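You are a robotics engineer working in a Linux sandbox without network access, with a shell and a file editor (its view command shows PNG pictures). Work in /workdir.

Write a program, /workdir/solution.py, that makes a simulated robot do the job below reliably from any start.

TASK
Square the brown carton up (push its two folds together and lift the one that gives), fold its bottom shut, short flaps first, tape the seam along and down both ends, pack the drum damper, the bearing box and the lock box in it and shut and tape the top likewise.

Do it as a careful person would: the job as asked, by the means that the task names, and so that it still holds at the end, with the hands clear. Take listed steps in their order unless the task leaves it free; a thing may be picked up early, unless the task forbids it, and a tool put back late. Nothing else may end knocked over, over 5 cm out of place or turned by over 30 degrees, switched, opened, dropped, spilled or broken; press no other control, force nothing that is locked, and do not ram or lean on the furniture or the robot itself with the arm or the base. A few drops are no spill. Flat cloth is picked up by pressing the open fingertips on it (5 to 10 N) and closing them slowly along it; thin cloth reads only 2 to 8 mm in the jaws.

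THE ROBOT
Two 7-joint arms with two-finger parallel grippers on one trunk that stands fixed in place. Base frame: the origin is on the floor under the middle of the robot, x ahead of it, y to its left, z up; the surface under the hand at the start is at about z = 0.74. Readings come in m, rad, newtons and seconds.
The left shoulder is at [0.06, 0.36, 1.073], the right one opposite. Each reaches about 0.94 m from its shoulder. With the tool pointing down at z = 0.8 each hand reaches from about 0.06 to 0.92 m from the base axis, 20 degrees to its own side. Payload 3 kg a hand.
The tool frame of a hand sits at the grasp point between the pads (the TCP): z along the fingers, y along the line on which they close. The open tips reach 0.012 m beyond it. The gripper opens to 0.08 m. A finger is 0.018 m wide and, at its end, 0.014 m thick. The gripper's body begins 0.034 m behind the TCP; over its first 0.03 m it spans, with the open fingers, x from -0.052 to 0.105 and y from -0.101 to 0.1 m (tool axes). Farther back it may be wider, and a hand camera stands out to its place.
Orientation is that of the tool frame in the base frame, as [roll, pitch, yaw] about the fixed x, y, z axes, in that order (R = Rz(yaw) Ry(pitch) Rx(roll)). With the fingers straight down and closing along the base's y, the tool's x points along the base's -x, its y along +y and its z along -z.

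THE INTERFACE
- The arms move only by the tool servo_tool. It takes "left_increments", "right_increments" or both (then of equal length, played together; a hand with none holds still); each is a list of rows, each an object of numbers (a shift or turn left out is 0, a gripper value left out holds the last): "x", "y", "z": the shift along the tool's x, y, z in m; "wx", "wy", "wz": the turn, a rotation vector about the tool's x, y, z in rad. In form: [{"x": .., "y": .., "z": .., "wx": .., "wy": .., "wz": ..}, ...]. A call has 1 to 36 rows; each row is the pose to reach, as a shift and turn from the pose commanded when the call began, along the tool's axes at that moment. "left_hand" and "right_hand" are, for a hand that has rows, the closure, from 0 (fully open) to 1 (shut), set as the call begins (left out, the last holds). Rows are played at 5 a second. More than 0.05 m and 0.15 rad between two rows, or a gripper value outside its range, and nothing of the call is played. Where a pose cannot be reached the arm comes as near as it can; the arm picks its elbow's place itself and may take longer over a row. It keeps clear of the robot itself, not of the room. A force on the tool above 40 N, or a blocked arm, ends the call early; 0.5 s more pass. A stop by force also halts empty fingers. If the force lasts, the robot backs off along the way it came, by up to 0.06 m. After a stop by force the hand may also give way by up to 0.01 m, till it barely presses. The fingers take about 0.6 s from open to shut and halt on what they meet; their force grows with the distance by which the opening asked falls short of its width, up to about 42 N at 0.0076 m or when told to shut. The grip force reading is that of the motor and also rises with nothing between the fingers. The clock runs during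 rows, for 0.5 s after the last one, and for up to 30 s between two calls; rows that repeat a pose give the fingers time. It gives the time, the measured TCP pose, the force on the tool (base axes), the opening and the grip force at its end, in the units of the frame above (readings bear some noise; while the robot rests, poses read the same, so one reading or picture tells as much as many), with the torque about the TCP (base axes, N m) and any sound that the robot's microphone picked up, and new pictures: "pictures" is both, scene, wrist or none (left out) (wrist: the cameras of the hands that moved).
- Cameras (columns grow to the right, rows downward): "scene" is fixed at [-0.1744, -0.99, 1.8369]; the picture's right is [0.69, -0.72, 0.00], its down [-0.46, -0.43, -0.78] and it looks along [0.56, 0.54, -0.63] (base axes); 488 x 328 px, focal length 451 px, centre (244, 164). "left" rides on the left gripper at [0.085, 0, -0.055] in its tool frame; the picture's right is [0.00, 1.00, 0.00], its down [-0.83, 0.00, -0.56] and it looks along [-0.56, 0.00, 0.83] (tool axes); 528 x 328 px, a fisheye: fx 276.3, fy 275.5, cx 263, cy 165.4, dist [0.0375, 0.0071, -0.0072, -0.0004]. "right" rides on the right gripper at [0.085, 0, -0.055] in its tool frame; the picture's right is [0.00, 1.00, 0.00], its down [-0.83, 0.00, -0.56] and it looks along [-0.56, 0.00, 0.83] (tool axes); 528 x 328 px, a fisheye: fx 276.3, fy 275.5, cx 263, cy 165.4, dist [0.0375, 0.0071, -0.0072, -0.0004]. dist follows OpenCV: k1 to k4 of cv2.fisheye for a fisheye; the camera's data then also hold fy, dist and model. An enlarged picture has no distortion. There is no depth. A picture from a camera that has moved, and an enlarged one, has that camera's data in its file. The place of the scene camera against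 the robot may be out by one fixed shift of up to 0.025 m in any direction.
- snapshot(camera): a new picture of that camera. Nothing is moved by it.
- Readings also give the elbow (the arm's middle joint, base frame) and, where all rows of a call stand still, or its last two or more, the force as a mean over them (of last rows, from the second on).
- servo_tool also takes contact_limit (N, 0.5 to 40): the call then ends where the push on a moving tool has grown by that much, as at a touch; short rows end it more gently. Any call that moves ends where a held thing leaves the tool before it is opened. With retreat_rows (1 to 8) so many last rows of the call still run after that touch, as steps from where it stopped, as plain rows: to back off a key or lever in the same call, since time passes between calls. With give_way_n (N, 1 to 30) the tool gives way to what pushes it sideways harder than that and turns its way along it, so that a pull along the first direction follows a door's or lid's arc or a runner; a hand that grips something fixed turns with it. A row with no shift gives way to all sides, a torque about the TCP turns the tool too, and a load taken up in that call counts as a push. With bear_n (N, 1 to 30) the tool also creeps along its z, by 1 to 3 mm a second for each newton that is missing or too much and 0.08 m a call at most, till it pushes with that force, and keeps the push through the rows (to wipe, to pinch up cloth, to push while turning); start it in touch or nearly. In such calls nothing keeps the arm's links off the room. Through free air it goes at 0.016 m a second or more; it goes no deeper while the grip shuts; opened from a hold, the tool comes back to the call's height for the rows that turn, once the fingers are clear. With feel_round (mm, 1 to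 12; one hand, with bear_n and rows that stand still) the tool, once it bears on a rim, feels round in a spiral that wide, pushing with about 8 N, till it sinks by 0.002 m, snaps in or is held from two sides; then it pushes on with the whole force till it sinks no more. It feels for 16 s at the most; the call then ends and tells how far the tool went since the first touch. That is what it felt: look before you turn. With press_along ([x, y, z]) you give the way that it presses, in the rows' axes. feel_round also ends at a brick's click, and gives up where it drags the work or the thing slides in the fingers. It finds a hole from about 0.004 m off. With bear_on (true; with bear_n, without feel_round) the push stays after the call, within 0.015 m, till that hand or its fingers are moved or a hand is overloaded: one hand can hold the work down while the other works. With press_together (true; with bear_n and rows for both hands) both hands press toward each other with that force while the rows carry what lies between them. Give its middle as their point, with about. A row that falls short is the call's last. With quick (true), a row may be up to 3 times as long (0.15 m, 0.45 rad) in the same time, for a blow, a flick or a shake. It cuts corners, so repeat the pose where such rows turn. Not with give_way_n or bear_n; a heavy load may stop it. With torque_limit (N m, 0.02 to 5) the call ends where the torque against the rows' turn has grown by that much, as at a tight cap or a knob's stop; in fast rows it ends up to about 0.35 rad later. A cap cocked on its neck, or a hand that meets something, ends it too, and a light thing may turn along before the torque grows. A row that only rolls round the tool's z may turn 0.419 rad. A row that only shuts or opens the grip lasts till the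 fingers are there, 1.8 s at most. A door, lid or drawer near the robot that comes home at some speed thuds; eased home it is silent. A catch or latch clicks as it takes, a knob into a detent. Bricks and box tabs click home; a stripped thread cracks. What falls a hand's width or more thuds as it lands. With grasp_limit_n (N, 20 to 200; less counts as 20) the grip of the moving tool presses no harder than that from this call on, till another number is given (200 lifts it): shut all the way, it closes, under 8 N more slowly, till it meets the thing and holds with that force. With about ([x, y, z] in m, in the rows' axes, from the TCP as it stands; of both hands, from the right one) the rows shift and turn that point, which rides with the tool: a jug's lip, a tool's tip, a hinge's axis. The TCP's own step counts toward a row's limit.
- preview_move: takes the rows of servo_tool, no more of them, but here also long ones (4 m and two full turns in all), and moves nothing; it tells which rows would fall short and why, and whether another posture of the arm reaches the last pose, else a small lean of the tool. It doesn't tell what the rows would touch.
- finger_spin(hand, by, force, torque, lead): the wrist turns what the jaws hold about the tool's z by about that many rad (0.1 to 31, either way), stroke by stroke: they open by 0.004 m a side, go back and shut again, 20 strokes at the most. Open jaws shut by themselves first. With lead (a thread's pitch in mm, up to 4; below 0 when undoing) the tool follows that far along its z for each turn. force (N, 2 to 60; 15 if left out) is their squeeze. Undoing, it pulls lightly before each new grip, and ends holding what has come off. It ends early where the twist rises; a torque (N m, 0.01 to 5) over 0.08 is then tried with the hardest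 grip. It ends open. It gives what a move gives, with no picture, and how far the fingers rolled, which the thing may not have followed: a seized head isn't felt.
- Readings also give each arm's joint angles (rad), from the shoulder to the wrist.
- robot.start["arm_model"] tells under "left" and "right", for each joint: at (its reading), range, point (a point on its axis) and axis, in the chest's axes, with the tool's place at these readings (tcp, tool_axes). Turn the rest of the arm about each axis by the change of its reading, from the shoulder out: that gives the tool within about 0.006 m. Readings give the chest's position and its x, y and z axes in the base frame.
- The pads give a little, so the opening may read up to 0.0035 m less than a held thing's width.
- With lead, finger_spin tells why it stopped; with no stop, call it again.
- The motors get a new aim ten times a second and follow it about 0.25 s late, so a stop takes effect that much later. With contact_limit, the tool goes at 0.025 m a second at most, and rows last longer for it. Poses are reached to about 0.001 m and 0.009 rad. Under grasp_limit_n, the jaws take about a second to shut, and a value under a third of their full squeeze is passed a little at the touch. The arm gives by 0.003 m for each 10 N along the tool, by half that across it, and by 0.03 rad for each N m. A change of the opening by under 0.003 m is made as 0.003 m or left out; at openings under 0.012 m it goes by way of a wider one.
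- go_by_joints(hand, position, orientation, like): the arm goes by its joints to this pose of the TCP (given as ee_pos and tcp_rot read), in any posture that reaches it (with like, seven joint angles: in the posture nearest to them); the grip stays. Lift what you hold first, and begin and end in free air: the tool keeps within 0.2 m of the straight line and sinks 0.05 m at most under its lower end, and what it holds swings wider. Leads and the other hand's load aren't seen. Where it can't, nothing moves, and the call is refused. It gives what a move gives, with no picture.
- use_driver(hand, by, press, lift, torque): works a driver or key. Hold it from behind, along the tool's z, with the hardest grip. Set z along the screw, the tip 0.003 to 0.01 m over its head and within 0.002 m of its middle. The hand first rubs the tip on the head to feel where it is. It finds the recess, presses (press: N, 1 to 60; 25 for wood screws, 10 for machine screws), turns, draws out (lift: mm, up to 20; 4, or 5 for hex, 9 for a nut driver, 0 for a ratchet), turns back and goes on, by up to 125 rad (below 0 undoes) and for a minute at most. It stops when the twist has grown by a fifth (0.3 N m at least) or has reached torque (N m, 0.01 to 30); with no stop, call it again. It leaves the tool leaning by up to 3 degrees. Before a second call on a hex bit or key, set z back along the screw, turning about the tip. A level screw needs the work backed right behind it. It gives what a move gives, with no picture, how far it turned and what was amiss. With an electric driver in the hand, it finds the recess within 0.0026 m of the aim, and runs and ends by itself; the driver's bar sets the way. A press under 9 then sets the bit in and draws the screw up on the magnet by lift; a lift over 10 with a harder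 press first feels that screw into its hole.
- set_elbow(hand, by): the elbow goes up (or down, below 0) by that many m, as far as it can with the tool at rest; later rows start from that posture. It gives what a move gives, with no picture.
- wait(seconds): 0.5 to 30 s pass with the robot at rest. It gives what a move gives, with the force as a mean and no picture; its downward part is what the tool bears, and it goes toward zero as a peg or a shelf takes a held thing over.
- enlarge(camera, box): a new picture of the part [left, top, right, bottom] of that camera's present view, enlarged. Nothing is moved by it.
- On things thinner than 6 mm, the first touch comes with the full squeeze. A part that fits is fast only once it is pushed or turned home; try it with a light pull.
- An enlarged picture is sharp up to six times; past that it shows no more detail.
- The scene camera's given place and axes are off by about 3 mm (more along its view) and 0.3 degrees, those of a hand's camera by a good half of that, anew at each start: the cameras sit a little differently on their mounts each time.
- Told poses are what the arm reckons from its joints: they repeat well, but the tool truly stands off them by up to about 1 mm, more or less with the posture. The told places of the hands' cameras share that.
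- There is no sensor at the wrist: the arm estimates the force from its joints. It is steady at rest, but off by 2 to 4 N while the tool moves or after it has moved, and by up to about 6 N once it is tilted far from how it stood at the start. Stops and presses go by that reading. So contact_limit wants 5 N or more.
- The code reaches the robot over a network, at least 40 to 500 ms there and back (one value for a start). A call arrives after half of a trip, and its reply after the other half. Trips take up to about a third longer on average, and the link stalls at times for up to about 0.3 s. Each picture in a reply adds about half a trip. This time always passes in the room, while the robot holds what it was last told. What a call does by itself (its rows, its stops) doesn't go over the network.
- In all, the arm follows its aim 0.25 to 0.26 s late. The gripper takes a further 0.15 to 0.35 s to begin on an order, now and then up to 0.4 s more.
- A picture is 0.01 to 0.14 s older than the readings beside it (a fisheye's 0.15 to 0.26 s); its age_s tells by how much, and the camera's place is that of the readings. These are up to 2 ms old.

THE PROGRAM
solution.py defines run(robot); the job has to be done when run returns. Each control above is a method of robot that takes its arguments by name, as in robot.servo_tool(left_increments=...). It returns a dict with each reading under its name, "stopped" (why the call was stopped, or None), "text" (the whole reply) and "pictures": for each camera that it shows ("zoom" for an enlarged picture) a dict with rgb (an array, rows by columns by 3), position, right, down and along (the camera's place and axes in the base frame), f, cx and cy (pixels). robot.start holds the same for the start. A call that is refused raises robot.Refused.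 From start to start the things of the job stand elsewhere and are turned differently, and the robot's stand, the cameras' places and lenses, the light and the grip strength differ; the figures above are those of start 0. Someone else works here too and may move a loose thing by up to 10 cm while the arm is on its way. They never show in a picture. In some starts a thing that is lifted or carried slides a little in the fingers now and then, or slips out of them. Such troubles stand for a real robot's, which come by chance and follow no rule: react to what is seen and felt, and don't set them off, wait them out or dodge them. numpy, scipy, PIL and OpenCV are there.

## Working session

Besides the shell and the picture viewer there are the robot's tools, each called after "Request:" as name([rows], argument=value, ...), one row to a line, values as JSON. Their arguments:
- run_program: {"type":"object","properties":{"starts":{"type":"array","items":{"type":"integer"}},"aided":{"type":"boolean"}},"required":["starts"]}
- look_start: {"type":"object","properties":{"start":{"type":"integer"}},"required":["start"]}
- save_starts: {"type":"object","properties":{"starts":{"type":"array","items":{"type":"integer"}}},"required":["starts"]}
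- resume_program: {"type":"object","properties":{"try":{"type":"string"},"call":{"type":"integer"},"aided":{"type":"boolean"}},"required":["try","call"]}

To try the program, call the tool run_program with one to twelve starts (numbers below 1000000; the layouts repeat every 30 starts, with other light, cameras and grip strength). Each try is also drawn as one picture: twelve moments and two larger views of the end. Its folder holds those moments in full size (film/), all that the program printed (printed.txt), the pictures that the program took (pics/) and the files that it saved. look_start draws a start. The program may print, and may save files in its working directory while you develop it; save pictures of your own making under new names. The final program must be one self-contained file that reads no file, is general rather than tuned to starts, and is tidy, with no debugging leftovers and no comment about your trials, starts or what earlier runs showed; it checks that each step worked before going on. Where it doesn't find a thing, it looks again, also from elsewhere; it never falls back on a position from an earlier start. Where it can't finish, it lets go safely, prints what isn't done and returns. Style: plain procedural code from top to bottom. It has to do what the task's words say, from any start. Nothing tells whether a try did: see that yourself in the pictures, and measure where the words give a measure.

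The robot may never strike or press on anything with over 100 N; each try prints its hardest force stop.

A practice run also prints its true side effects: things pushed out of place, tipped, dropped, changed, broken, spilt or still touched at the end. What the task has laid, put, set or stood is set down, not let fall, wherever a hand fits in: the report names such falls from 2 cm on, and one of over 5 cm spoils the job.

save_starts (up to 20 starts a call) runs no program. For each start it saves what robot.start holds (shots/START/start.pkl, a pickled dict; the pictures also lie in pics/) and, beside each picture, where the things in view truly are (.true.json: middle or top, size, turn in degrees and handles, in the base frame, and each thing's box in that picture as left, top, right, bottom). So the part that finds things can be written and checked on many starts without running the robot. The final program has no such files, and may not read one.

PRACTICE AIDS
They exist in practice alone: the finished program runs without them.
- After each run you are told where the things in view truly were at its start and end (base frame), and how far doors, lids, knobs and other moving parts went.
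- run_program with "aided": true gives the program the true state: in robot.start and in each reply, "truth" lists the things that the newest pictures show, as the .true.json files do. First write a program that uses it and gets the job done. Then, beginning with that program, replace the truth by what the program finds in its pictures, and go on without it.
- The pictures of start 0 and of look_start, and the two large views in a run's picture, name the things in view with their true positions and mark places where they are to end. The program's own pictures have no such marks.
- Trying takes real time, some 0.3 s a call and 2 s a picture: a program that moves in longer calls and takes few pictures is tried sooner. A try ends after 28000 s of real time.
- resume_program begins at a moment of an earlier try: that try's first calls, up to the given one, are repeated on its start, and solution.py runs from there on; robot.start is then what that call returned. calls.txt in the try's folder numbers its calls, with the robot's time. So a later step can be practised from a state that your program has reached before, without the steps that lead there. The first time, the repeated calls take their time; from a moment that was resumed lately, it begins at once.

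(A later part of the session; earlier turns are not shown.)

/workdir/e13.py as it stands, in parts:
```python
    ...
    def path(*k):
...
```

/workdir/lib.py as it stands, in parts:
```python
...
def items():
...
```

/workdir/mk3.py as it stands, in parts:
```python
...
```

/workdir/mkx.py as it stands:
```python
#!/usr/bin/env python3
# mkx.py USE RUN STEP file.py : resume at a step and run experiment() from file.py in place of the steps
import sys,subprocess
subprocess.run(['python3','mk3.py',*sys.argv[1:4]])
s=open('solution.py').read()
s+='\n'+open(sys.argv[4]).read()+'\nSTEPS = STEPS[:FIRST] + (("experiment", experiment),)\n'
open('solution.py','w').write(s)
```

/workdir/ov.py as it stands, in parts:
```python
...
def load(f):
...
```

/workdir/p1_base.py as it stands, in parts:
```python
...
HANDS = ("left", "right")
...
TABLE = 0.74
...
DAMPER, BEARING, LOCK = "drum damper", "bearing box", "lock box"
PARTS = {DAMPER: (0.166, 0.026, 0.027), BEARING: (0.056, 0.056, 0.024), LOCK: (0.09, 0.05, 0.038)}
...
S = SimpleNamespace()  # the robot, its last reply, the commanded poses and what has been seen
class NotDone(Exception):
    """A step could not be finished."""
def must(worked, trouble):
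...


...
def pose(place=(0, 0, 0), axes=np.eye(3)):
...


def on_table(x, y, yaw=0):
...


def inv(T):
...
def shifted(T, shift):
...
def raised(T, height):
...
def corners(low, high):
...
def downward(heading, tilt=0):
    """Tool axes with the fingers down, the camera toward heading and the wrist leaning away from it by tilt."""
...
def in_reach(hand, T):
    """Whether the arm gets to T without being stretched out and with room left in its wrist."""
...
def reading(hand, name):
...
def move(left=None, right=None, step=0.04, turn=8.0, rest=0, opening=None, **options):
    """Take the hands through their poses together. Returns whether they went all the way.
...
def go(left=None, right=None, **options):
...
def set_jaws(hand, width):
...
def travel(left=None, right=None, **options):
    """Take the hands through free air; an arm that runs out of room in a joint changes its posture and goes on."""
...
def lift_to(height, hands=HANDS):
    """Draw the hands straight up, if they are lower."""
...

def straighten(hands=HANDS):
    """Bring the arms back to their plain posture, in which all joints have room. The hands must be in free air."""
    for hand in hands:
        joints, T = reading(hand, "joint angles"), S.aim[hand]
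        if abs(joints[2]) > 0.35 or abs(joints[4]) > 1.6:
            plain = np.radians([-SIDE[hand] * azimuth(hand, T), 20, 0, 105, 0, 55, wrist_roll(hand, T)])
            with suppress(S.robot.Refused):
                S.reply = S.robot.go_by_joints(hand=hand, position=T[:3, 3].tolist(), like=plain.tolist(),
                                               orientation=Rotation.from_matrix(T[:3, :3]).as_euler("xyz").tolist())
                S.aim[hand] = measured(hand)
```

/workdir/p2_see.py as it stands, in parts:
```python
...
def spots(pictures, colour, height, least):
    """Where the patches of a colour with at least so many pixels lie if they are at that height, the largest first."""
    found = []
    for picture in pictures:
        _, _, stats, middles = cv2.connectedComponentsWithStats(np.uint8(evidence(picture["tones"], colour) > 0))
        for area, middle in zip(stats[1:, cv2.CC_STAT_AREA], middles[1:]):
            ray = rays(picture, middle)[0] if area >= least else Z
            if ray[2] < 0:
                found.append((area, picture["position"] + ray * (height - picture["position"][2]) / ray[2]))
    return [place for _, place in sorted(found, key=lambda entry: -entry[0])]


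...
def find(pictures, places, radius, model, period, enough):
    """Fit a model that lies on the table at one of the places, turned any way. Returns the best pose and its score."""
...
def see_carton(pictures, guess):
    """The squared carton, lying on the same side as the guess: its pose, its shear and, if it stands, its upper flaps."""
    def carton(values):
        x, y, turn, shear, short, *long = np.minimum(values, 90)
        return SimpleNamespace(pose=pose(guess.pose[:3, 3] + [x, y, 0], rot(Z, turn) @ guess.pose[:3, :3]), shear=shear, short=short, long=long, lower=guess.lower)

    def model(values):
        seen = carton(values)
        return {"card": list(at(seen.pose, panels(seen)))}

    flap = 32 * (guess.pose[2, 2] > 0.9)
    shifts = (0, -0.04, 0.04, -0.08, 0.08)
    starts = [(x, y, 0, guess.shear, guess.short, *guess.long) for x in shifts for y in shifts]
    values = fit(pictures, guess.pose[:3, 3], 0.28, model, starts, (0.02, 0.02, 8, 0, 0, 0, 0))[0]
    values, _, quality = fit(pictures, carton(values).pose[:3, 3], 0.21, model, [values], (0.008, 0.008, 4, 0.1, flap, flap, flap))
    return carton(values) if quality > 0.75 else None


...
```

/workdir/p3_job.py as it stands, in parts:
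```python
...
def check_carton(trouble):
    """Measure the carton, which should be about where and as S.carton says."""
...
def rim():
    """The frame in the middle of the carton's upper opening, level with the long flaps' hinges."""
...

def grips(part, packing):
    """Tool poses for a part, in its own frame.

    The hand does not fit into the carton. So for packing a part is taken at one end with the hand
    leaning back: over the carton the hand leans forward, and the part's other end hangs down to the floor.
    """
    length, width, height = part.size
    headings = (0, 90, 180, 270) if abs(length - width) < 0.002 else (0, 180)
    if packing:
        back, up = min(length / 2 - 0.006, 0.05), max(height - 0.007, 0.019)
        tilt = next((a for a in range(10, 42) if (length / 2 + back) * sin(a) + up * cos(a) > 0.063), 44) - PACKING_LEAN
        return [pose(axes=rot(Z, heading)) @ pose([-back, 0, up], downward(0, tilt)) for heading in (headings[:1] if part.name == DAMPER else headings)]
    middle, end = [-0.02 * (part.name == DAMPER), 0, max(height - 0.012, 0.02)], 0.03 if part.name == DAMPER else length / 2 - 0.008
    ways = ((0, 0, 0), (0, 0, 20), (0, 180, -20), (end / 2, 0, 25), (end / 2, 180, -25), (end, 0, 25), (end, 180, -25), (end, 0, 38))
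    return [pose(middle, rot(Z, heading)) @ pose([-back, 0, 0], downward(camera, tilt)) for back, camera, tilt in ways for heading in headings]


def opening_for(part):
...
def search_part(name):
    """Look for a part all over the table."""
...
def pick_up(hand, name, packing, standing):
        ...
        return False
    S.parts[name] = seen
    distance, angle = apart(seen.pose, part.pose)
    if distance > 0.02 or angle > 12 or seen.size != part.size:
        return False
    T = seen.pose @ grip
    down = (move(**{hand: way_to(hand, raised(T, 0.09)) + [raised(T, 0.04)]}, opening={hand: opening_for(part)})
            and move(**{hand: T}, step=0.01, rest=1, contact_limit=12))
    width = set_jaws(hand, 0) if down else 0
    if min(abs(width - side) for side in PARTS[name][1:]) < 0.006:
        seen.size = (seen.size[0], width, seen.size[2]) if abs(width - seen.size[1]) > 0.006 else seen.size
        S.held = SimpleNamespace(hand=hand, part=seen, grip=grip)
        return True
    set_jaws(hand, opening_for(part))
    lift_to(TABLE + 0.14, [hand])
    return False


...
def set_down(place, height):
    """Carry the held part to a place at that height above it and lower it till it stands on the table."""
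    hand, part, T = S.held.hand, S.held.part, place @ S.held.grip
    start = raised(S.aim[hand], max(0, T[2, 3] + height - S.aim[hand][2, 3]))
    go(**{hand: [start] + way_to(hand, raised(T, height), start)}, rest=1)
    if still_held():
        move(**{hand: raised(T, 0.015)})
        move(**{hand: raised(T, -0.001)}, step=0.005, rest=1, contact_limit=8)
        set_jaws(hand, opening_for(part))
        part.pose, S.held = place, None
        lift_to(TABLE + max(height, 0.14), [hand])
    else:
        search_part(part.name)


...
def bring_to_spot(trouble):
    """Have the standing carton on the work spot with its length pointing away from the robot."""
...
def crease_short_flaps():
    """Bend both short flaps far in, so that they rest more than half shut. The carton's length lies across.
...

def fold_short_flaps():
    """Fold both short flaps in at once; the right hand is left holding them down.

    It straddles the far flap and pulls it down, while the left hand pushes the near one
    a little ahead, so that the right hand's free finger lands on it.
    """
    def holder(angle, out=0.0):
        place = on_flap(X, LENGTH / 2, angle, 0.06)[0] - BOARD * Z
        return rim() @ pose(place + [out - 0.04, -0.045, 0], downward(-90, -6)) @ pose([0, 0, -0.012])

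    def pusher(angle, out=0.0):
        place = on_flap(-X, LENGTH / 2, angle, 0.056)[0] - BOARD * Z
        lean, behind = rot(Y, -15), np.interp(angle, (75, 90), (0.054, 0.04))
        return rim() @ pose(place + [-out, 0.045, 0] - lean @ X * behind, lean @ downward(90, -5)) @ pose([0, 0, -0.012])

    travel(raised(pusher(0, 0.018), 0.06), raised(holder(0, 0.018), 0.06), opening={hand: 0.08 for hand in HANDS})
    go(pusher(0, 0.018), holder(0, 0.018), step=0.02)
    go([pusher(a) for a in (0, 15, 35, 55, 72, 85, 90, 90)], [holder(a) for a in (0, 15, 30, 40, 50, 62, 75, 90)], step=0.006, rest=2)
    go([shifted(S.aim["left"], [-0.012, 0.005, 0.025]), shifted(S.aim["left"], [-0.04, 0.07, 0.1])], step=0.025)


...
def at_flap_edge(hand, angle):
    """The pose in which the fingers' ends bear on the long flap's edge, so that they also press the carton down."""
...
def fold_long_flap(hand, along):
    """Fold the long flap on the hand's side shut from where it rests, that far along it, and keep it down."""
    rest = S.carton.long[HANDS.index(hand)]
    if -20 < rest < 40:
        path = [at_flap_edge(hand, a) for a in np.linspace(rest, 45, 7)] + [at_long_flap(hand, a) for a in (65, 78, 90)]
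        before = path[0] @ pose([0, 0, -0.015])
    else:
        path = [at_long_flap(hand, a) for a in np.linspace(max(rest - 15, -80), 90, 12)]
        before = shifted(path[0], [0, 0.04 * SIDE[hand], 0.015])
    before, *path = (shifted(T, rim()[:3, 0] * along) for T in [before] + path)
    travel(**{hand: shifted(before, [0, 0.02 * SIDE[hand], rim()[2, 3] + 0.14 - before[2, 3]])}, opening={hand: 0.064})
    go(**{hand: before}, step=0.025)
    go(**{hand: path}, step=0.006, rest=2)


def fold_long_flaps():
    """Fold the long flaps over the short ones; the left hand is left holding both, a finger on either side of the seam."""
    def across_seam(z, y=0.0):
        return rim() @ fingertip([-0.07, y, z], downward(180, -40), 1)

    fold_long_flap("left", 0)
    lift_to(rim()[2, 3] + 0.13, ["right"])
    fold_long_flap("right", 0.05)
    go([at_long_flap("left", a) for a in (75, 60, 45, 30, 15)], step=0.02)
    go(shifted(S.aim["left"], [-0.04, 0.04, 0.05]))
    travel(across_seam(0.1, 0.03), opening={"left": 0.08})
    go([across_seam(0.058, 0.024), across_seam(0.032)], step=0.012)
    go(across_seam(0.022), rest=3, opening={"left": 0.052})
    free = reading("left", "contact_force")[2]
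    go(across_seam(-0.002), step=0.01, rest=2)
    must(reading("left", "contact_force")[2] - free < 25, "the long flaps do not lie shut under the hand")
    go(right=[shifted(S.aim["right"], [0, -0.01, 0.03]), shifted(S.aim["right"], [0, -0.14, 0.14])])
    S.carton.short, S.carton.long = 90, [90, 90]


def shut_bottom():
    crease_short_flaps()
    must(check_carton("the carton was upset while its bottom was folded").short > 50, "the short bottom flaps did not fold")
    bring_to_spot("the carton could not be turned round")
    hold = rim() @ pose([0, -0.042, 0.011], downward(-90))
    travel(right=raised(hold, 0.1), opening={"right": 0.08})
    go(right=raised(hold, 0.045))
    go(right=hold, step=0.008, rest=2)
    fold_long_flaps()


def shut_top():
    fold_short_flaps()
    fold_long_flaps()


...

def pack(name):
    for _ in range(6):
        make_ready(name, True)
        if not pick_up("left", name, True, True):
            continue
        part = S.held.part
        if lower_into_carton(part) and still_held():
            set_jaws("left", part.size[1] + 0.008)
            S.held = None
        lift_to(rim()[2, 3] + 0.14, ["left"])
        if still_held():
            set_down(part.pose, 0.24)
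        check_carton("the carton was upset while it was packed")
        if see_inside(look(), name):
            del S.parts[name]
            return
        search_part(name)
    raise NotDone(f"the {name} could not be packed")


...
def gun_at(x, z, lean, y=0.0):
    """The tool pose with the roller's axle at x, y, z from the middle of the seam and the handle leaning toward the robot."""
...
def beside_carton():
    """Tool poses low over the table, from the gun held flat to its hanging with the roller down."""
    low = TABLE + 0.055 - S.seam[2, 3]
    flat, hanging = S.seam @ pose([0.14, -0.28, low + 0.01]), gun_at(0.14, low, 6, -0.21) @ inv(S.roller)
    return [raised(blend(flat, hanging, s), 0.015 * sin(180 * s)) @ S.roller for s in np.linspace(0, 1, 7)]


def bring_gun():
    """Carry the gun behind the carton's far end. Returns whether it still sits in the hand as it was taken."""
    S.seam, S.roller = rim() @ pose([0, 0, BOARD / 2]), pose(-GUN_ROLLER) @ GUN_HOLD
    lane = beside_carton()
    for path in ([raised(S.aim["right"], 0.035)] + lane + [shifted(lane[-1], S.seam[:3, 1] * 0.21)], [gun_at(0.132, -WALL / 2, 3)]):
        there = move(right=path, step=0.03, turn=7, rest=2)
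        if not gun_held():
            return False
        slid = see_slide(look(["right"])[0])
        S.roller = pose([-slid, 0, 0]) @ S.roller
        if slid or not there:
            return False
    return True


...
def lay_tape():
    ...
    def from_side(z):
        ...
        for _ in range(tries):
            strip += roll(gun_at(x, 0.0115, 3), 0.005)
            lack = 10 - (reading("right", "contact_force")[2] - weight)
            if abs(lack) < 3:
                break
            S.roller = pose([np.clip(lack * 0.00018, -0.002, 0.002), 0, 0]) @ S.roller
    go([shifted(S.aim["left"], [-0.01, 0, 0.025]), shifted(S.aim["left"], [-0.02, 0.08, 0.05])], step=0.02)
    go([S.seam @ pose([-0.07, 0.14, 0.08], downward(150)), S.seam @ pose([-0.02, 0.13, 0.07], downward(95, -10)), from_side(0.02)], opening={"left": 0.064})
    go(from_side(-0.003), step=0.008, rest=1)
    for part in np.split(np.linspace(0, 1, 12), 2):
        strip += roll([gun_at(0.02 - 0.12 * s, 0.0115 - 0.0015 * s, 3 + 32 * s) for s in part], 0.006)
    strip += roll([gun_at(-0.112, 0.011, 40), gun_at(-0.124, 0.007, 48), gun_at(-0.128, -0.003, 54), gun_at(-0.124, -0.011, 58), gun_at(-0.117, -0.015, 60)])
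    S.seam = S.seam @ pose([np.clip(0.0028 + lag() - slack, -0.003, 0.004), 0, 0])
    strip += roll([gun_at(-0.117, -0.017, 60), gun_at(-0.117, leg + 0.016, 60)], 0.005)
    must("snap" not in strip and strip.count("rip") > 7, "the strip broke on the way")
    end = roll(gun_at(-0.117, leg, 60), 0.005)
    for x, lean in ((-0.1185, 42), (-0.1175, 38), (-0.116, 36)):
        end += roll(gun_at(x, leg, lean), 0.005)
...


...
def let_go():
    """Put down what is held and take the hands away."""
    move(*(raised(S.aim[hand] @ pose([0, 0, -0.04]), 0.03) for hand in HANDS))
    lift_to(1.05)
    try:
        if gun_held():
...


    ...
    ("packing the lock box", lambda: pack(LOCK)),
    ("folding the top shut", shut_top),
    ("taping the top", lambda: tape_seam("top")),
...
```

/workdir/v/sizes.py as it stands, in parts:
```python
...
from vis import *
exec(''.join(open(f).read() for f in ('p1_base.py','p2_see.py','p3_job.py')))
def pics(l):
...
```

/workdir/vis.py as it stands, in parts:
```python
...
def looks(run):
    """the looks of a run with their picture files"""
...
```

```bash
cd /workdir && cat > v/mover.py <<'E'
import json,glob,sys,numpy as np
for d in sorted(sum([glob.glob('runs/%s_start*'%r) for r in sys.argv[1:]],[])):
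    try: L=json.load(open(d+'/looks.json'))
    except: continue
    mv=open(d+'/moves.txt').read().split('\n'); last={}; out=[]
    for l in L:
        for n,t in l['truth'].items():
            if t and n in ('drum damper','bearing box','lock box','red tape gun','brown carton'):
                if n in last:
                    c0,p=last[n]; dd=np.linalg.norm(np.subtract(t['centre'],p))
                    if dd>0.02:
                        between={m.split()[2].split(':')[0] for m in mv if m.startswith('#') and c0<int(m.split()[0][1:])<=l['call']}
                        touch={'brown carton':{'slide_flat_carton','lift_fold','quarter_turn','carry_by_flap'},'red tape gun':{'grip_gun'}}.get(n,{'set_down','lower_into_carton'})
                        if not between&touch: out.append('%s %.0fmm #%d-%d %s'%(n,dd*1e3,c0,l['call'],l['step'][:14]))
                last[n]=(l['call'],t['centre'])
    print(d[5:],out)
E
python3 v/mover.py 045 046 047 048 049 050 051 052 053 054 055 | grep -v '\[\]'
```

```text
045_start0 ['drum damper 247mm #4-12 clearing a pla', 'brown carton 103mm #36-50 squaring the c', 'brown carton 118mm #88-97 folding the bo', 'drum damper 432mm #199-203 packing the dr', 'bearing box 463mm #217-221 packing the be', 'lock box 298mm #235-239 packing the lo']
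045_start10 ['drum damper 288mm #4-8 clearing a pla', 'brown carton 64mm #21-34 squaring the c', 'brown carton 117mm #72-81 folding the bo', 'drum damper 452mm #184-188 packing the dr', 'bearing box 334mm #202-206 packing the be', 'lock box 302mm #248-252 packing the lo']
045_start12 ['drum damper 284mm #4-12 clearing a pla', 'brown carton 119mm #37-50 squaring the c', 'brown carton 117mm #88-97 folding the bo']
045_start3 ['drum damper 257mm #4-12 clearing a pla', 'brown carton 65mm #37-50 squaring the c', 'brown carton 118mm #88-97 folding the bo', 'brown carton 21mm #168-171 taping the bot', 'drum damper 431mm #202-206 packing the dr', 'bearing box 271mm #220-224 packing the be', 'lock box 474mm #239-243 packing the lo']
047_start1 ['drum damper 297mm #5-10 clearing a pla', 'brown carton 118mm #85-94 folding the bo', 'drum damper 426mm #200-204 packing the dr', 'bearing box 467mm #218-222 packing the be', 'lock box 115mm #236-240 packing the lo', 'lock box 178mm #256-261 packing the lo']
047_start12 ['drum damper 284mm #4-12 clearing a pla', 'brown carton 118mm #37-50 squaring the c', 'brown carton 116mm #88-97 folding the bo', 'drum damper 429mm #222-226 packing the dr', 'bearing box 450mm #260-264 packing the be', 'lock box 309mm #278-282 packing the lo', 'brown carton 772mm #367-383 taping the top']
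047_start2 ['drum damper 281mm #5-14 clearing a pla', 'brown carton 48mm #26-40 squaring the c', 'brown carton 119mm #78-87 folding the bo', 'brown carton 20mm #159-162 taping the bot', 'drum damper 428mm #193-197 packing the dr', 'bearing box 280mm #211-215 packing the be', 'lock box 468mm #251-255 packing the lo', 'red tape gun 41mm #184-293 taping the top', 'drum damper 803mm #302-305 taping the top', 'bearing box 849mm #302-305 taping the top', 'lock box 778mm #302-305 taping the top', 'red tape gun 46mm #302-305 taping the top', 'brown carton 794mm #293-305 taping the top']
047_start4 ['drum damper 268mm #4-10 clearing a pla', 'brown carton 97mm #10-23 squaring the c', 'brown carton 116mm #61-70 folding the bo', 'drum damper 430mm #178-182 packing the dr', 'bearing box 234mm #196-200 packing the be', 'lock box 330mm #242-246 packing the lo', 'red tape gun 29mm #169-284 taping the top', 'brown carton 788mm #294-297 taping the top', 'drum damper 805mm #294-297 taping the top', 'bearing box 829mm #294-297 taping the top', 'lock box 790mm #294-297 taping the top', 'red tape gun 35mm #294-297 taping the top']
048_start1 ['drum damper 297mm #5-10 clearing a pla', 'brown carton 126mm #34-47 squaring the c', 'brown carton 118mm #85-94 folding the bo', 'brown carton 20mm #171-174 taping the bot', 'drum damper 425mm #205-209 packing the dr', 'bearing box 463mm #223-227 packing the be', 'lock box 298mm #241-245 packing the lo']
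048_start4 ['drum damper 268mm #4-10 clearing a pla', 'brown carton 97mm #10-23 squaring the c', 'brown carton 116mm #61-70 folding the bo', 'drum damper 454mm #182-186 packing the dr', 'bearing box 234mm #200-204 packing the be', 'lock box 336mm #218-222 packing the lo']
048_start5 ['drum damper 350mm #4-9 clearing a pla', 'brown carton 89mm #21-34 squaring the c', 'brown carton 116mm #72-81 folding the bo', 'red tape gun 399mm #72-112 taping the bot']
048_start7 ['drum damper 243mm #4-12 clearing a pla', 'brown carton 100mm #36-49 squaring the c', 'brown carton 114mm #87-96 folding the bo', 'drum damper 431mm #207-211 packing the dr', 'bearing box 464mm #225-229 packing the be', 'lock box 64mm #270-274 packing the lo', 'lock box 251mm #282-286 packing the lo']
049_start13 ['red tape gun 71mm #122-126 taping the bot', 'red tape gun 540mm #126-159 taping the bot']
049_start19 ['red tape gun 71mm #134-138 taping the bot', 'red tape gun 581mm #138-173 taping the bot']
049_start3 ['red tape gun 71mm #133-137 taping the bot', 'red tape gun 512mm #137-175 taping the bot']
049_start5 ['red tape gun 71mm #121-125 taping the bot', 'red tape gun 500mm #125-162 taping the bot']
054_start14 ['red tape gun 72mm #111-115 taping the bot', 'red tape gun 535mm #115-150 taping the bot', 'red tape gun 499mm #280-314 taping the top']
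054_start15 ['red tape gun 72mm #121-125 taping the bot', 'red tape gun 549mm #125-159 taping the bot', 'red tape gun 518mm #290-324 taping the top']
054_start16 ['red tape gun 70mm #134-138 taping the bot', 'red tape gun 551mm #138-174 taping the bot', 'red tape gun 521mm #303-341 taping the top']
054_start17 ['red tape gun 71mm #110-114 taping the bot', 'red tape gun 528mm #114-148 taping the bot', 'bearing box 84mm #209-218 packing the be', 'red tape gun 488mm #304-336 taping the top']
055_start32 ['red tape gun 71mm #123-127 taping the bot', 'red tape gun 537mm #127-163 taping the bot']
055_start35 ['red tape gun 71mm #122-126 taping the bot', 'red tape gun 497mm #126-161 taping the bot', 'bearing box 77mm #221-230 packing the be', 'red tape gun 454mm #303-335 taping the top']
055_start36 ['red tape gun 257mm #119-126 taping the bot', 'red tape gun 71mm #138-142 taping the bot', 'red tape gun 496mm #142-178 taping the bot', 'red tape gun 71mm #208-212 taping the bot', 'red tape gun 492mm #212-248 taping the bot', 'red tape gun 71mm #278-282 taping the bot', 'red tape gun 501mm #282-318 taping the bot', 'red tape gun 72mm #346-350 taping the bot', 'red tape gun 507mm #350-386 taping the bot', 'red tape gun 71mm #414-418 taping the bot', 'red tape gun 510mm #418-453 taping the bot']
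055_start38 ['red tape gun 71mm #134-138 taping the bot', 'red tape gun 532mm #138-173 taping the bot', 'red tape gun 497mm #302-338 taping the top']
055_start39 ['red tape gun 72mm #123-127 taping the bot', 'red tape gun 531mm #127-162 taping the bot', 'red tape gun 491mm #304-339 taping the top']
055_start42 ['red tape gun 72mm #134-138 taping the bot', 'red tape gun 540mm #138-170 taping the bot', 'red tape gun 516mm #299-334 taping the top']
055_start48 ['bearing box 53mm #8-16 clearing a pla', 'red tape gun 71mm #144-148 taping the bot', 'red tape gun 538mm #148-185 taping the bot', 'red tape gun 503mm #313-348 taping the top']
```

```bash
cd /workdir && cp p3_job.py v/p3_055.py && cp p2_see.py v/p2_055.py && python3 - <<'E'
def sub(f,a,b):
    s=open(f).read(); assert s.count(a)==1,(s.count(a),a); open(f,'w').write(s.replace(a,b))
# --- seeing
sub('p2_see.py','''        found = []
        for size in dict.fromkeys([(length, width, height), (length, height, width), (width, height, length)]):
            box = corners((-size[0] / 2, -size[1] / 2, 0), (size[0] / 2, size[1] / 2, size[2]))
            T, score = find(pictures, places, 0.1, {"part": [box]}, 180, 0.5)
            found.append((T, score * (1.04 if size == PARTS[name] else 1), size))
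''','''        found, (likely, odds) = [], (PARTS[name], 1.04) if near is None else (near.size, 1.15)
        for size in dict.fromkeys([(length, width, height), (length, height, width), (height, width, length)]):
            box = corners((-size[0] / 2, -size[1] / 2, 0), (size[0] / 2, size[1] / 2, size[2]))
            T, score = find(pictures, places, 0.1, {"part": [box]}, 180, 0.5)
            found.append((T, score * (odds if size == likely else 1), size))
''')
sub('p2_see.py','''    flap = 32 * (guess.pose[2, 2] > 0.9)
    shifts''','''    bent = [32 * (angle != 0 and guess.pose[2, 2] > 0.9) for angle in (guess.short, *guess.long)]
    shifts''')
sub('p2_see.py','(0.008, 0.008, 4, 0.1, flap, flap, flap))','(0.008, 0.008, 4, 0.1, *bent))')
sub('p2_see.py','its shear and, if it stands, its upper flaps."""','its shear and, if it stands, those upper flaps that have been bent."""')
E
grep -n "seen.size\|S.held.part.size\|\.size\[" p3_job.py | cut -c1-170
```

```text
75:        beyond = np.abs(at(inv(thing.pose), points) - Z * thing.size[2] / 2) - np.array(thing.size) / 2
106:    return min(part.size[1] + 0.022, 0.08)
117:    x, y = np.array(part.size[:2]) / 2 + margin
170:    if distance > 0.02 or angle > 12 or seen.size != part.size:
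177:        seen.size = (seen.size[0], width, seen.size[2]) if abs(width - seen.size[1]) > 0.006 else seen.size
186:    if S.held is not None and jaws(S.held.hand) < S.held.part.size[1] - 0.008:
544:        middle = at(measured("left") @ inv(S.held.grip), Z * part.size[2] / 2)
545:        if middle[2] - part.size[2] / 2 < TABLE + 2 * BOARD + 0.043:
557:            set_jaws("left", part.size[1] + 0.008)
```

```bash
cd /workdir && cat > v/onend.py <<'E'
import sys; sys.path.insert(0,'/workdir')
exec(''.join(open(f).read() for f in ('p1_base.py','p2_see.py','p3_job.py')))
for tilt in (-42,-45,-50,-55):
    print(tilt)
    for x in (0.58,0.65,0.72,0.8,0.88):
        print('  ',x,[sum(any(in_reach('left',on_table(x,y,yaw)@pose([0,0,0.075],downward(h,tilt))) for h in (0,90,180,270)) for yaw in range(0,90,10)) for y in (0.1,0.2,0.3,0.4,0.46)])
E
python3 v/onend.py
```

```text
-42
   0.58 [9, 9, 9, 9, 9]
   0.65 [9, 9, 9, 9, 9]
   0.72 [9, 9, 9, 9, 9]
   0.8 [9, 9, 9, 9, 9]
   0.88 [8, 9, 9, 9, 9]
-45
   0.58 [9, 9, 9, 9, 9]
   0.65 [9, 9, 9, 9, 9]
   0.72 [9, 9, 9, 9, 9]
   0.8 [9, 9, 9, 9, 8]
   0.88 [9, 9, 9, 9, 9]
-50
   0.58 [9, 9, 9, 9, 9]
   0.65 [9, 9, 9, 9, 9]
   0.72 [9, 9, 9, 9, 9]
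   0.8 [6, 8, 8, 9, 8]
   0.88 [9, 9, 9, 9, 9]
-55
   0.58 [9, 9, 9, 9, 9]
   0.65 [9, 9, 9, 9, 9]
   0.72 [9, 9, 9, 9, 9]
   0.8 [6, 8, 8, 8, 8]
   0.88 [9, 8, 7, 7, 7]
```

```bash
cd /workdir && python3 - <<'E'
def sub(f,a,b):
    s=open(f).read(); assert s.count(a)==1,(s.count(a),a); open(f,'w').write(s.replace(a,b))
sub('p2_see.py','''        for size in dict.fromkeys([(length, width, height), (length, height, width), (height, width, length)]):''',
'''        for size in [(length, width, height), (length, height, width)] + [(height, width, length)] * (length > width):''')
f='p3_job.py'
sub(f,'''def grips(part, packing):
    """Tool poses for a part, in its own frame.

    The hand does not fit into the carton. So for packing a part is taken at one end with the hand
    leaning back: over the carton the hand leans forward, and the part's other end hangs down to the floor.
    """
    length, width, height = part.size
''','''def on_end(part):
    return part.size[2] > 0.06


def grips(part, packing):
    """Tool poses for a part, in its own frame.

    The hand does not fit into the carton. So for packing a part is taken at one end with the hand
    leaning back: over the carton the hand leans forward, and the part's other end hangs down to the floor.
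    A part that stands on its end is taken aslant, to be laid down.
    """
    length, width, height = part.size
    if on_end(part):
        return [] if packing else [pose([0, 0, height - 0.015], downward(heading, -45)) for heading in (0, 90, 180, 270)]
''')
sub(f,'''    width = set_jaws(hand, 0) if down else 0
    if min(abs(width - side) for side in PARTS[name][1:]) < 0.006:
        seen.size = (seen.size[0], width, seen.size[2]) if abs(width - seen.size[1]) > 0.006 else seen.size
        S.held = SimpleNamespace(hand=hand, part=seen, grip=grip)
        return True
    set_jaws(hand, opening_for(part))
    lift_to(TABLE + 0.14, [hand])
    return False
''','''    held = set_jaws(hand, 0) if down else 0
    length, (width, height) = PARTS[name][0], sorted(PARTS[name][1:], key=lambda side: abs(side - held))
    if abs(width - held) < 0.006:
        grip = pose([0.015 - length / 2, 0, height / 2], downward(0, 45)) if on_end(seen) else grip
        seen.size = (length, width, height)
        S.held = SimpleNamespace(hand=hand, part=seen, grip=grip)
        return True
    set_jaws(hand, opening_for(part))
    search_part(name)
    return False
''')
sub(f,'''max(0, T[2, 3] + height - S.aim[hand][2, 3]))''','''max(0.03, T[2, 3] + height - S.aim[hand][2, 3]))''')
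sub(f,'''def pack(name):
    for _ in range(6):''','''def pack(name):
    for _ in range(8):''')
# flaps
sub(f,'''    rest = S.carton.long[HANDS.index(hand)]
    if -20 < rest < 40:
        path = [at_flap_edge(hand, a) for a in np.linspace(rest, 45, 7)] + ''','''    rest, S.carton.long[HANDS.index(hand)] = S.carton.long[HANDS.index(hand)], 45
    if -20 < rest < 40:
        path = [at_flap_edge(hand, a) for a in np.linspace(rest - 5, 45, 8)] + ''')
sub(f,'''def fold_long_flaps():
    """Fold the long flaps over the short ones; the left hand is left holding both, a finger on either side of the seam."""
''','''def bear_down(at_height):
    """Lower the left hand from just over the shut flaps till it presses on them, and return that push."""
    free = reading("left", "contact_force")[2]
    for z in np.arange(-0.002, -0.0095, -0.001):
        go(at_height(z), step=0.008, rest=2)
        push = reading("left", "contact_force")[2] - free
        if push > 6.5:
            break
    return push


def fold_long_flaps():
    """Fold the long flaps over the short ones; the left hand is left holding both, a finger on either side of the seam."""
''')
sub(f,'''    free = reading("left", "contact_force")[2]
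    go(across_seam(-0.002), step=0.01, rest=2)
    must(reading("left", "contact_force")[2] - free < 25, "the long flaps do not lie shut under the hand")
''','''    must(bear_down(across_seam) < 25, "the long flaps do not lie shut under the hand")
''')
sub(f,'''    go(from_side(-0.003), step=0.008, rest=1)
''','''    bear_down(from_side)
''')
sub(f,'''((-0.1185, 42), (-0.1175, 38), (-0.116, 36))''','''((-0.1185, 42), (-0.1175, 38), (-0.116, 36), (-0.114, 36), (-0.112, 36))''')
sub(f,'''flat, hanging = S.seam @ pose([0.14, -0.28, low + 0.01]), gun_at(0.14, low, 6, -0.21) @ inv(S.roller)''','''flat, hanging = S.seam @ pose([0.16, -0.33, low + 0.01]), gun_at(0.14, low, 6, -0.23) @ inv(S.roller)''')
sub(f,'''shifted(lane[-1], S.seam[:3, 1] * 0.21)''','''shifted(lane[-1], S.seam[:3, 1] * 0.23)''')
E
sed -n '/== folding the bottom shut/,$p' runs/055_start41/moves.txt | cut -c1-170 | sed -n 15,32p; grep carton runs/055_start41/seen.txt | tail -2 | cut -c1-250
```

```text
#104 t206 shut_bottom:1014 r [0.6526, -0.098, 1.0286] F[0.0, 0.0, -1.0] w0.0799
#105 t207 shut_bottom:1015 r [0.6529, -0.0976, 0.9737] F[2.0, -0.0, -0.0] w0.0799
#106 t209 shut_bottom:1016 r [0.6533, -0.0978, 0.9291] F[0.0, 2.0, 2.0] w0.0799
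#107 t211 fold_long_flap:984 l [0.6545, 0.0614, 1.0561] F[-1.0, -2.0, 1.0] w0.0641
#108 t212 fold_long_flap:985 l [0.654, 0.041, 1.0102] F[1.0, -2.0, 2.0] w0.0641
#109 t218 fold_long_flap:986 l [0.6545, -0.0203, 0.9375] F[2.0, -3.0, 10.0] w0.0641
#110 t220 lift_to:244 r [0.6522, -0.0976, 1.0479] F[1.0, 0.0, -0.0] w0.0799
#111 t222 fold_long_flap:984 r [0.7022, -0.1649, 1.0579] F[1.0, 0.0, -0.0] w0.0641
#112 t223 fold_long_flap:985 r [0.7029, -0.1451, 1.0122] F[0.0, -2.0, 0.0] w0.0641
#113 t228 fold_long_flap:986 r [0.705, -0.0919, 0.9628] F[1.0, 0.0, -2.0] w0.0641 stopped in row 24 (right hand): the force on the tool passed its limit at 46 N (the read
#114 t229 let_go:1301 l [0.6542, 0.0093, 0.9943] F[1.0, -2.0, 1.0] w0.0641 r [0.7047, -0.1221, 1.0199] F[1.0, -1.0, -1.0] w0.0641
#115 t231 lift_to:244 l [0.6544, 0.009, 1.0534] F[1.0, -2.0, 2.0] w0.0641 r [0.7042, -0.122, 1.0512] F[0.0, -0.0, -1.0] w0.0641
#116 t233 let_go:1311 l [0.6546, 0.0091, 1.0532] F[1.0, -2.0, 2.0] w0.0799 r [0.7043, -0.122, 1.0512] F[0.0, -1.0, -1.0] w0.0799
   carton #93 [0.6445, -0.0565] yaw -0.8 shear 0.01 long [0.0, 0.0] dz -0.0002 tip 0.0 short [66.9, 64.8] other [1.5, 0.8, 0.0, -0.0] | SEEN [0.6442, -0.0546] yaw 0.1 shear 0.04 long [2.0, 3.0]
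   carton #103 [0.6527, -0.058] yaw 0.0 shear 0.02 long [0.0, -0.0] dz -0.0002 tip 0.0 short [66.8, 64.7] other [1.1, 0.6, 0.0, -0.0] | SEEN [0.6538, -0.0561] yaw -0.7 shear 0.00 long [-2.0, 5.0]
```

```bash
cd /workdir && python3 - <<'E'
def sub(f,a,b):
    s=open(f).read(); assert s.count(a)==1,(s.count(a),a); open(f,'w').write(s.replace(a,b))
f='p3_job.py'
sub(f,'''def shut_bottom():
    crease_short_flaps()
    must(check_carton("the carton was upset while its bottom was folded").short > 50, "the short bottom flaps did not fold")
    bring_to_spot("the carton could not be turned round")
    hold = rim() @ pose([0, -0.042, 0.011], downward(-90))
    travel(right=raised(hold, 0.1), opening={"right": 0.08})
    go(right=raised(hold, 0.045))
    go(right=hold, step=0.008, rest=2)
    fold_long_flaps()


def shut_top():
    fold_short_flaps()
    fold_long_flaps()
''','''def fold_shut(hold_short_flaps):
    """Have the right hand hold the short flaps down, unless a long flap lies over them already, and fold the long ones."""
    for _ in range(3):
        try:
            if max(S.carton.long) < 25:
                hold_short_flaps()
            fold_long_flaps()
            return
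        except NotDone as trouble:
            print(f"Folding the flaps anew: {trouble}.")
            back_off()
            check_carton("the carton was upset while its flaps were folded")
    raise NotDone("the flaps could not be folded shut")


def shut_bottom():
    crease_short_flaps()
    must(check_carton("the carton was upset while its bottom was folded").short > 50, "the short bottom flaps did not fold")
    bring_to_spot("the carton could not be turned round")
    fold_shut(press_short_flaps)
''')
sub(f,'''def fold_short_flaps():
''','''def press_short_flaps():
    """Hold both creased short flaps down with the right hand's open fingers."""
    hold = rim() @ pose([0, -0.042, 0.011], downward(-90))
    travel(right=raised(hold, 0.1), opening={"right": 0.08})
    go(right=raised(hold, 0.045))
    go(right=hold, step=0.008, rest=2)


def fold_short_flaps():
''')
sub(f,'''    go(pusher(0, 0.018), holder(0, 0.018), step=0.02)
''','''    go(pusher(0, 0.018), holder(0, 0.018), step=0.02)
    S.carton.short = 45
''')
sub(f,'''    ("folding the top shut", shut_top),''','''    ("folding the top shut", lambda: fold_shut(fold_short_flaps)),''')
sub(f,'''    move(*(raised(S.aim[hand] @ pose([0, 0, -0.04]), 0.03) for hand in HANDS))
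    lift_to(1.05)
    try:''','''    back_off()
    try:''')
sub('p1_base.py','''def straighten(hands=HANDS):''','''def back_off():
    """Draw both hands back from whatever they bear on, and up."""
    move(*(raised(S.aim[hand] @ pose([0, 0, -0.04]), 0.03) for hand in HANDS))
    lift_to(1.05)


def straighten(hands=HANDS):''')
E
python3 fake.py 0 3 6 19 2>&1 | cut -c1-200
```

```text
start 0
   staged [([0.73, 0.31], 0), ([0.73, 0.22], 0), ([0.86, 0.17], 8)]
    quarter_turn:360 left q7 margin 0.08 err 0.000 jump 0.09 arm 0.21 [-0.13, 0.74, 0.6, 1.89, 1.98, 0.32, -3.57] [0.658, 0.063, 0.831]
    quarter_turn:361 left q7 margin 0.06 err 0.000 jump 0.01 arm 0.21 [-0.08, 0.77, 0.6, 1.84, 2.02, 0.29, -3.59] [0.658, 0.038, 0.831]
    quarter_turn:362 left q7 margin 0.09 err 0.000 jump 0.03 arm 0.22 [-0.09, 0.74, 0.62, 1.86, 2.01, 0.28, -3.56] [0.658, 0.038, 0.843]
The carton is packed and taped at the bottom and the top.
   time 652
start 3
   staged [([0.71, 0.31], 0), ([0.71, 0.22], 0), ([0.71, 0.4], 0)]
The carton is packed and taped at the bottom and the top.
   time 675
start 6
   staged [([0.73, 0.29], 0), ([0.73, 0.38], 0), ([0.79, 0.18], -11)]
    pick_up:180 left q7 margin 0.06 err 0.000 jump 0.07 arm 0.13 [-0.13, 0.69, 0.17, 2.13, 0.4, -0.25, -3.58] [0.703, 0.38, 0.799]
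    pick_up:181 left q7 margin 0.06 err 0.000 jump 0.02 arm 0.09 [-0.16, 0.8, 0.2, 2.08, 0.37, -0.31, -3.59] [0.703, 0.38, 0.759]
    pick_up:182 left q7 margin 0.06 err 0.000 jump 0.00 arm 0.09 [-0.16, 0.8, 0.2, 2.08, 0.37, -0.31, -3.59] [0.703, 0.38, 0.759]
    lower_into_carton:574 left q7 margin 0.06 err 0.000 jump 0.08 arm 0.12 [-0.14, 0.72, 0.18, 2.12, 0.39, -0.27, -3.59] [0.703, 0.38, 0.787]
The carton is packed and taped at the bottom and the top.
   time 654
start 19
    make_ready:223 left q5 margin 0.00 err 0.083 jump 0.11 arm 0.44 [-0.18, 0.19, 0.25, 1.92, -2.86, -0.57, 1.47] [0.62, 0.28, 1.1]
    pick_up:169 left q5 margin 0.00 err 0.077 jump 0.23 arm 0.43 [0.05, 0.22, 0.04, 1.9, -2.86, -0.57, 1.41] [0.623, 0.264, 1.084]
   staged [([0.79, 0.25], 0), ([0.76, 0.31], 0), ([0.64, 0.28], 45)]
The carton is packed and taped at the bottom and the top.
   time 706
```

```bash
cd /workdir && cat > x4.py <<'E'
def experiment():
    search_part(LOCK)
    pack(LOCK)
E
python3 mkx.py all 055_start32 10 x4.py
```

```text
resume 055_start32 call 238 packing the lock box
```

Request:
resume_program(try="055_start32", call=254, aided=true)

```text
start 32: the program ran to its end; ended at 562 s after 42 calls; force stops 0; side effects: bearing box was let fall 4 cm into its place; picture: runs/056_start32/film.png
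truly, at the start (base frame, m): brown carton middle [0.671, -0.129, 0.742], turned -80.0 degrees; drum damper middle [0.714, 0.029, 0.753], turned 2.0 degrees; brown carton inside top [0.627, -0.137, 0.818], turned -80.0 degrees; bearing box middle [0.663, 0.214, 0.752], turned -69.0 degrees; lock box middle [0.836, 0.126, 0.759], turned -9.0 degrees; brown carton front bottom flap middle [0.583, -0.145, 0.742], turned to 0.0 degrees (shut 90.0, open 0.0); brown carton left bottom flap middle [0.582, -0.115, 0.748], turned to 0.0 degrees (shut 90.0, open 0.0); brown carton back bottom flap middle [0.611, -0.292, 0.751], turned to 0.0 degrees (shut 90.0, open 0.0); brown carton right bottom flap middle [0.62, -0.321, 0.744], turned to -0.0 degrees (shut 90.0, open 0.0); brown carton left wall middle [0.665, -0.099, 0.748], turned to 2.0 degrees (shut 90.0, open 0.0); brown carton back wall middle [0.698, -0.276, 0.751], turned to 178.0 degrees (shut 90.0, open 0.0); brown carton right wall middle [0.703, -0.306, 0.744], turned to 2.0 degrees (shut 90.0, open 0.0); brown carton left top flap middle [0.749, -0.084, 0.748], turned to 0.0 degrees (shut 90.0, open 0.0); brown carton front top flap middle [0.758, -0.113, 0.742], turned to 0.0 degrees (shut 90.0, open 0.0); brown carton back top flap middle [0.785, -0.26, 0.751], turned to 0.0 degrees (shut 90.0, open 0.0); brown carton right top flap middle [0.787, -0.291, 0.744], turned to -0.0 degrees (shut 90.0, open 0.0)
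truly, at the end (base frame, m): brown carton middle [0.653, -0.003, 0.792], turned -1.0 degrees; drum damper middle [0.658, -0.114, 0.761], turned -9.0 degrees; brown carton inside top [0.652, -0.08, 0.748], turned -1.0 degrees; bearing box middle [0.717, -0.07, 0.759], turned 89.0 degrees; lock box middle [0.629, -0.061, 0.772], turned 180.0 degrees; brown carton front top flap middle [0.654, 0.033, 0.855], turned to -72.4 degrees (shut 90.0, open 0.0); brown carton back top flap middle [0.655, -0.193, 0.856], turned to -70.4 degrees (shut 90.0, open 0.0); brown carton left top flap middle [0.548, -0.078, 0.877], turned to 0.4 degrees (shut 90.0, open 0.0); brown carton right top flap middle [0.761, -0.082, 0.877], turned to 0.0 degrees (shut 90.0, open 0.0); brown carton back wall middle [0.656, -0.157, 0.792], turned to 92.1 degrees (shut 90.0, open 0.0); brown carton left wall middle [0.548, -0.078, 0.792], turned to 87.9 degrees (shut 90.0, open 0.0); brown carton right wall middle [0.761, -0.082, 0.792], turned to 87.9 degrees (shut 90.0, open 0.0); brown carton front bottom flap middle [0.652, -0.041, 0.742], turned to 90.1 degrees (shut 90.0, open 0.0); brown carton back bottom flap middle [0.656, -0.119, 0.742], turned to 90.0 degrees (shut 90.0, open 0.0); brown carton left bottom flap middle [0.586, -0.078, 0.745], turned to 89.8 degrees (shut 90.0, open 0.0); brown carton right bottom flap middle [0.723, -0.083, 0.745], turned to 89.8 degrees (shut 90.0, open 0.0)
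truly, parts that move: brown carton front bottom flap turns from 90 (shut) to 0 (open) degrees: 0 at the start, 0 to 90.3 on the way, 90.1 at the end; brown carton left bottom flap turns from 90 (shut) to 0 (open) degrees: 0 at the start, 0 to 116.5 on the way, 89.8 at the end; brown carton back bottom flap turns from 90 (shut) to 0 (open) degrees: 0 at the start, -0.1 to 90.2 on the way, 90 at the end; brown carton right bottom flap turns from 90 (shut) to 0 (open) degrees: -0 at the start, -0 to 118 on the way, 89.8 at the end; brown carton left wall turns from 90 (shut) to 0 (open) degrees: 2 at the start, 2 to 135 on the way, 87.9 at the end; brown carton back wall turns from 90 (shut) to 0 (open) degrees: 178 at the start, 45 to 178 on the way, 92.1 at the end; brown carton right wall turns from 90 (shut) to 0 (open) degrees: 2 at the start, 2 to 135 on the way, 87.9 at the end; brown carton left top flap turns from 90 (shut) to 0 (open) degrees: 0 at the start, 0 to 0.4 on the way, 0.4 at the end
The carton is packed and taped at the bottom and the top.
```

```bash
cd /workdir; cut -c1-170 runs/056_start32/moves.txt; cut -c1-170 runs/056_start32/seen.txt
```

```text
== resume
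== experiment
#239 t492 stand_by:558 r [0.6147, -0.2705, 1.0995] F[-1.0, 1.0, 1.0] w0.0800
#240 t495 search_part:675 l [0.5508, 0.1996, 1.0996] F[1.0, -1.0, 0.0] w0.0797
#244 t498 make_ready:745 r [0.6146, -0.4404, 1.1001] F[0.0, 2.0, 1.0] w0.0800
#245 t503 pick_up:690 l [0.6735, 0.4007, 0.9901] F[0.0, -1.0, 2.0] w0.0797
#246 t504 pick_up:691 l [0.6737, 0.4003, 0.9114] F[1.0, -2.0, 2.0] w0.0797
#249 t508 make_ready:745 r [0.6146, -0.4403, 1.0999] F[0.0, 0.0, 1.0] w0.0800
#250 t510 pick_up:690 l [0.6725, 0.4047, 0.9898] F[-0.0, -1.0, 1.0] w0.0797
#251 t512 pick_up:691 l [0.6725, 0.4048, 0.9116] F[1.0, -1.0, 2.0] w0.0797
#254 t516 pick_up:702 l [0.6713, 0.4021, 0.8553] F[2.0, 1.0, -0.0] w0.0717
#255 t519 pick_up:703 l [0.671, 0.4023, 0.8145] F[2.0, 0.0, 0.0] w0.0717
#256 t521 set_jaws:219 l [0.671, 0.4022, 0.8145] F[2.0, -0.0, 0.0] w0.0368
#257 t524 set_down:726 l [0.7, 0.2879, 0.8198] F[3.0, -3.0, 2.0] w0.0368
#258 t525 set_down:728 l [0.6993, 0.2877, 0.7798] F[1.0, -2.0, 3.0] w0.0368
#259 t527 set_down:729 l [0.6997, 0.2874, 0.7642] F[1.0, -2.0, 6.0] w0.0368
#260 t529 set_jaws:219 l [0.6997, 0.2883, 0.7635] F[2.0, -3.0, 4.0] w0.0598
#261 t530 lift_to:244 l [0.6993, 0.2885, 0.8797] F[1.0, -3.0, 2.0] w0.0598
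#262 t532 pick_up:690 l [0.7218, 0.3098, 0.9897] F[1.0, -1.0, 1.0] w0.0598
#263 t534 pick_up:691 l [0.7224, 0.3108, 0.9117] F[1.0, -2.0, 2.0] w0.0800
#264 t535 straighten:260 l [0.7217, 0.3115, 0.9115] F[0.0, -1.0, 1.0] w0.0800 Q4 [0.24, 0.46, -0.15, 1.93, -0.39, 0.56, -1.93]
#267 t539 pick_up:702 l [0.6919, 0.281, 0.8236] F[1.0, 0.0, 0.0] w0.0598
#268 t542 pick_up:703 l [0.6919, 0.2807, 0.7829] F[1.0, -1.0, 2.0] w0.0598
#269 t544 set_jaws:219 l [0.692, 0.2806, 0.7831] F[1.0, -1.0, 2.0] w0.0368
#270 t549 lower_into_carton:1096 l [0.5998, -0.0612, 0.8726] F[1.0, -2.0, -1.0] w0.0368
#271 t553 lower_into_carton:1098 l [0.5995, -0.0614, 0.8142] F[0.0, 1.0, 2.0] w0.0368
#272 t554 set_jaws:219 l [0.5993, -0.0614, 0.8142] F[-1.0, 0.0, 3.0] w0.0458
#273 t556 lift_to:244 l [0.5999, -0.0605, 0.983] F[1.0, -0.0, -2.0] w0.0458
#274 t559 stand_by:558 l [0.6149, 0.11, 1.0997] F[1.0, -0.0, -0.0] w0.0800 r [0.6153, -0.2708, 1.1006] F[-1.0, -1.0, 0.0] w0.0800
== resume #238 t490
== experiment #238 t490
   part #243 lock box true [0.67, 0.403] -17 err [2.0, -3.4] mm -4.2 deg
   part #248 lock box true [0.67, 0.403] -17 err [0.3, 0.5] mm 2.0 deg
   part #253 lock box true [0.67, 0.403] -17 err [0.0, 0.3] mm 2.0 deg
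   part #266 lock box true [0.72, 0.308] 45 err [-0.3, 0.8] mm 0.0 deg
   carton #277 [0.6545, -0.08] yaw -1.0 shear -0.04 long [-72.0, -70.0] dz 0.0001 tip 0.0 short [0.4, 0.0] other [90.1, 90.0, 89.8, 89.8] | SEEN [0.6558, -0.0788] yaw -1.
   inside #280 lock box True ([-0.027, 0.017, -0.071], 180.0, 90) seen True
```

```bash
cd /workdir && python3 mk3.py all
```

```text
(no output)
```

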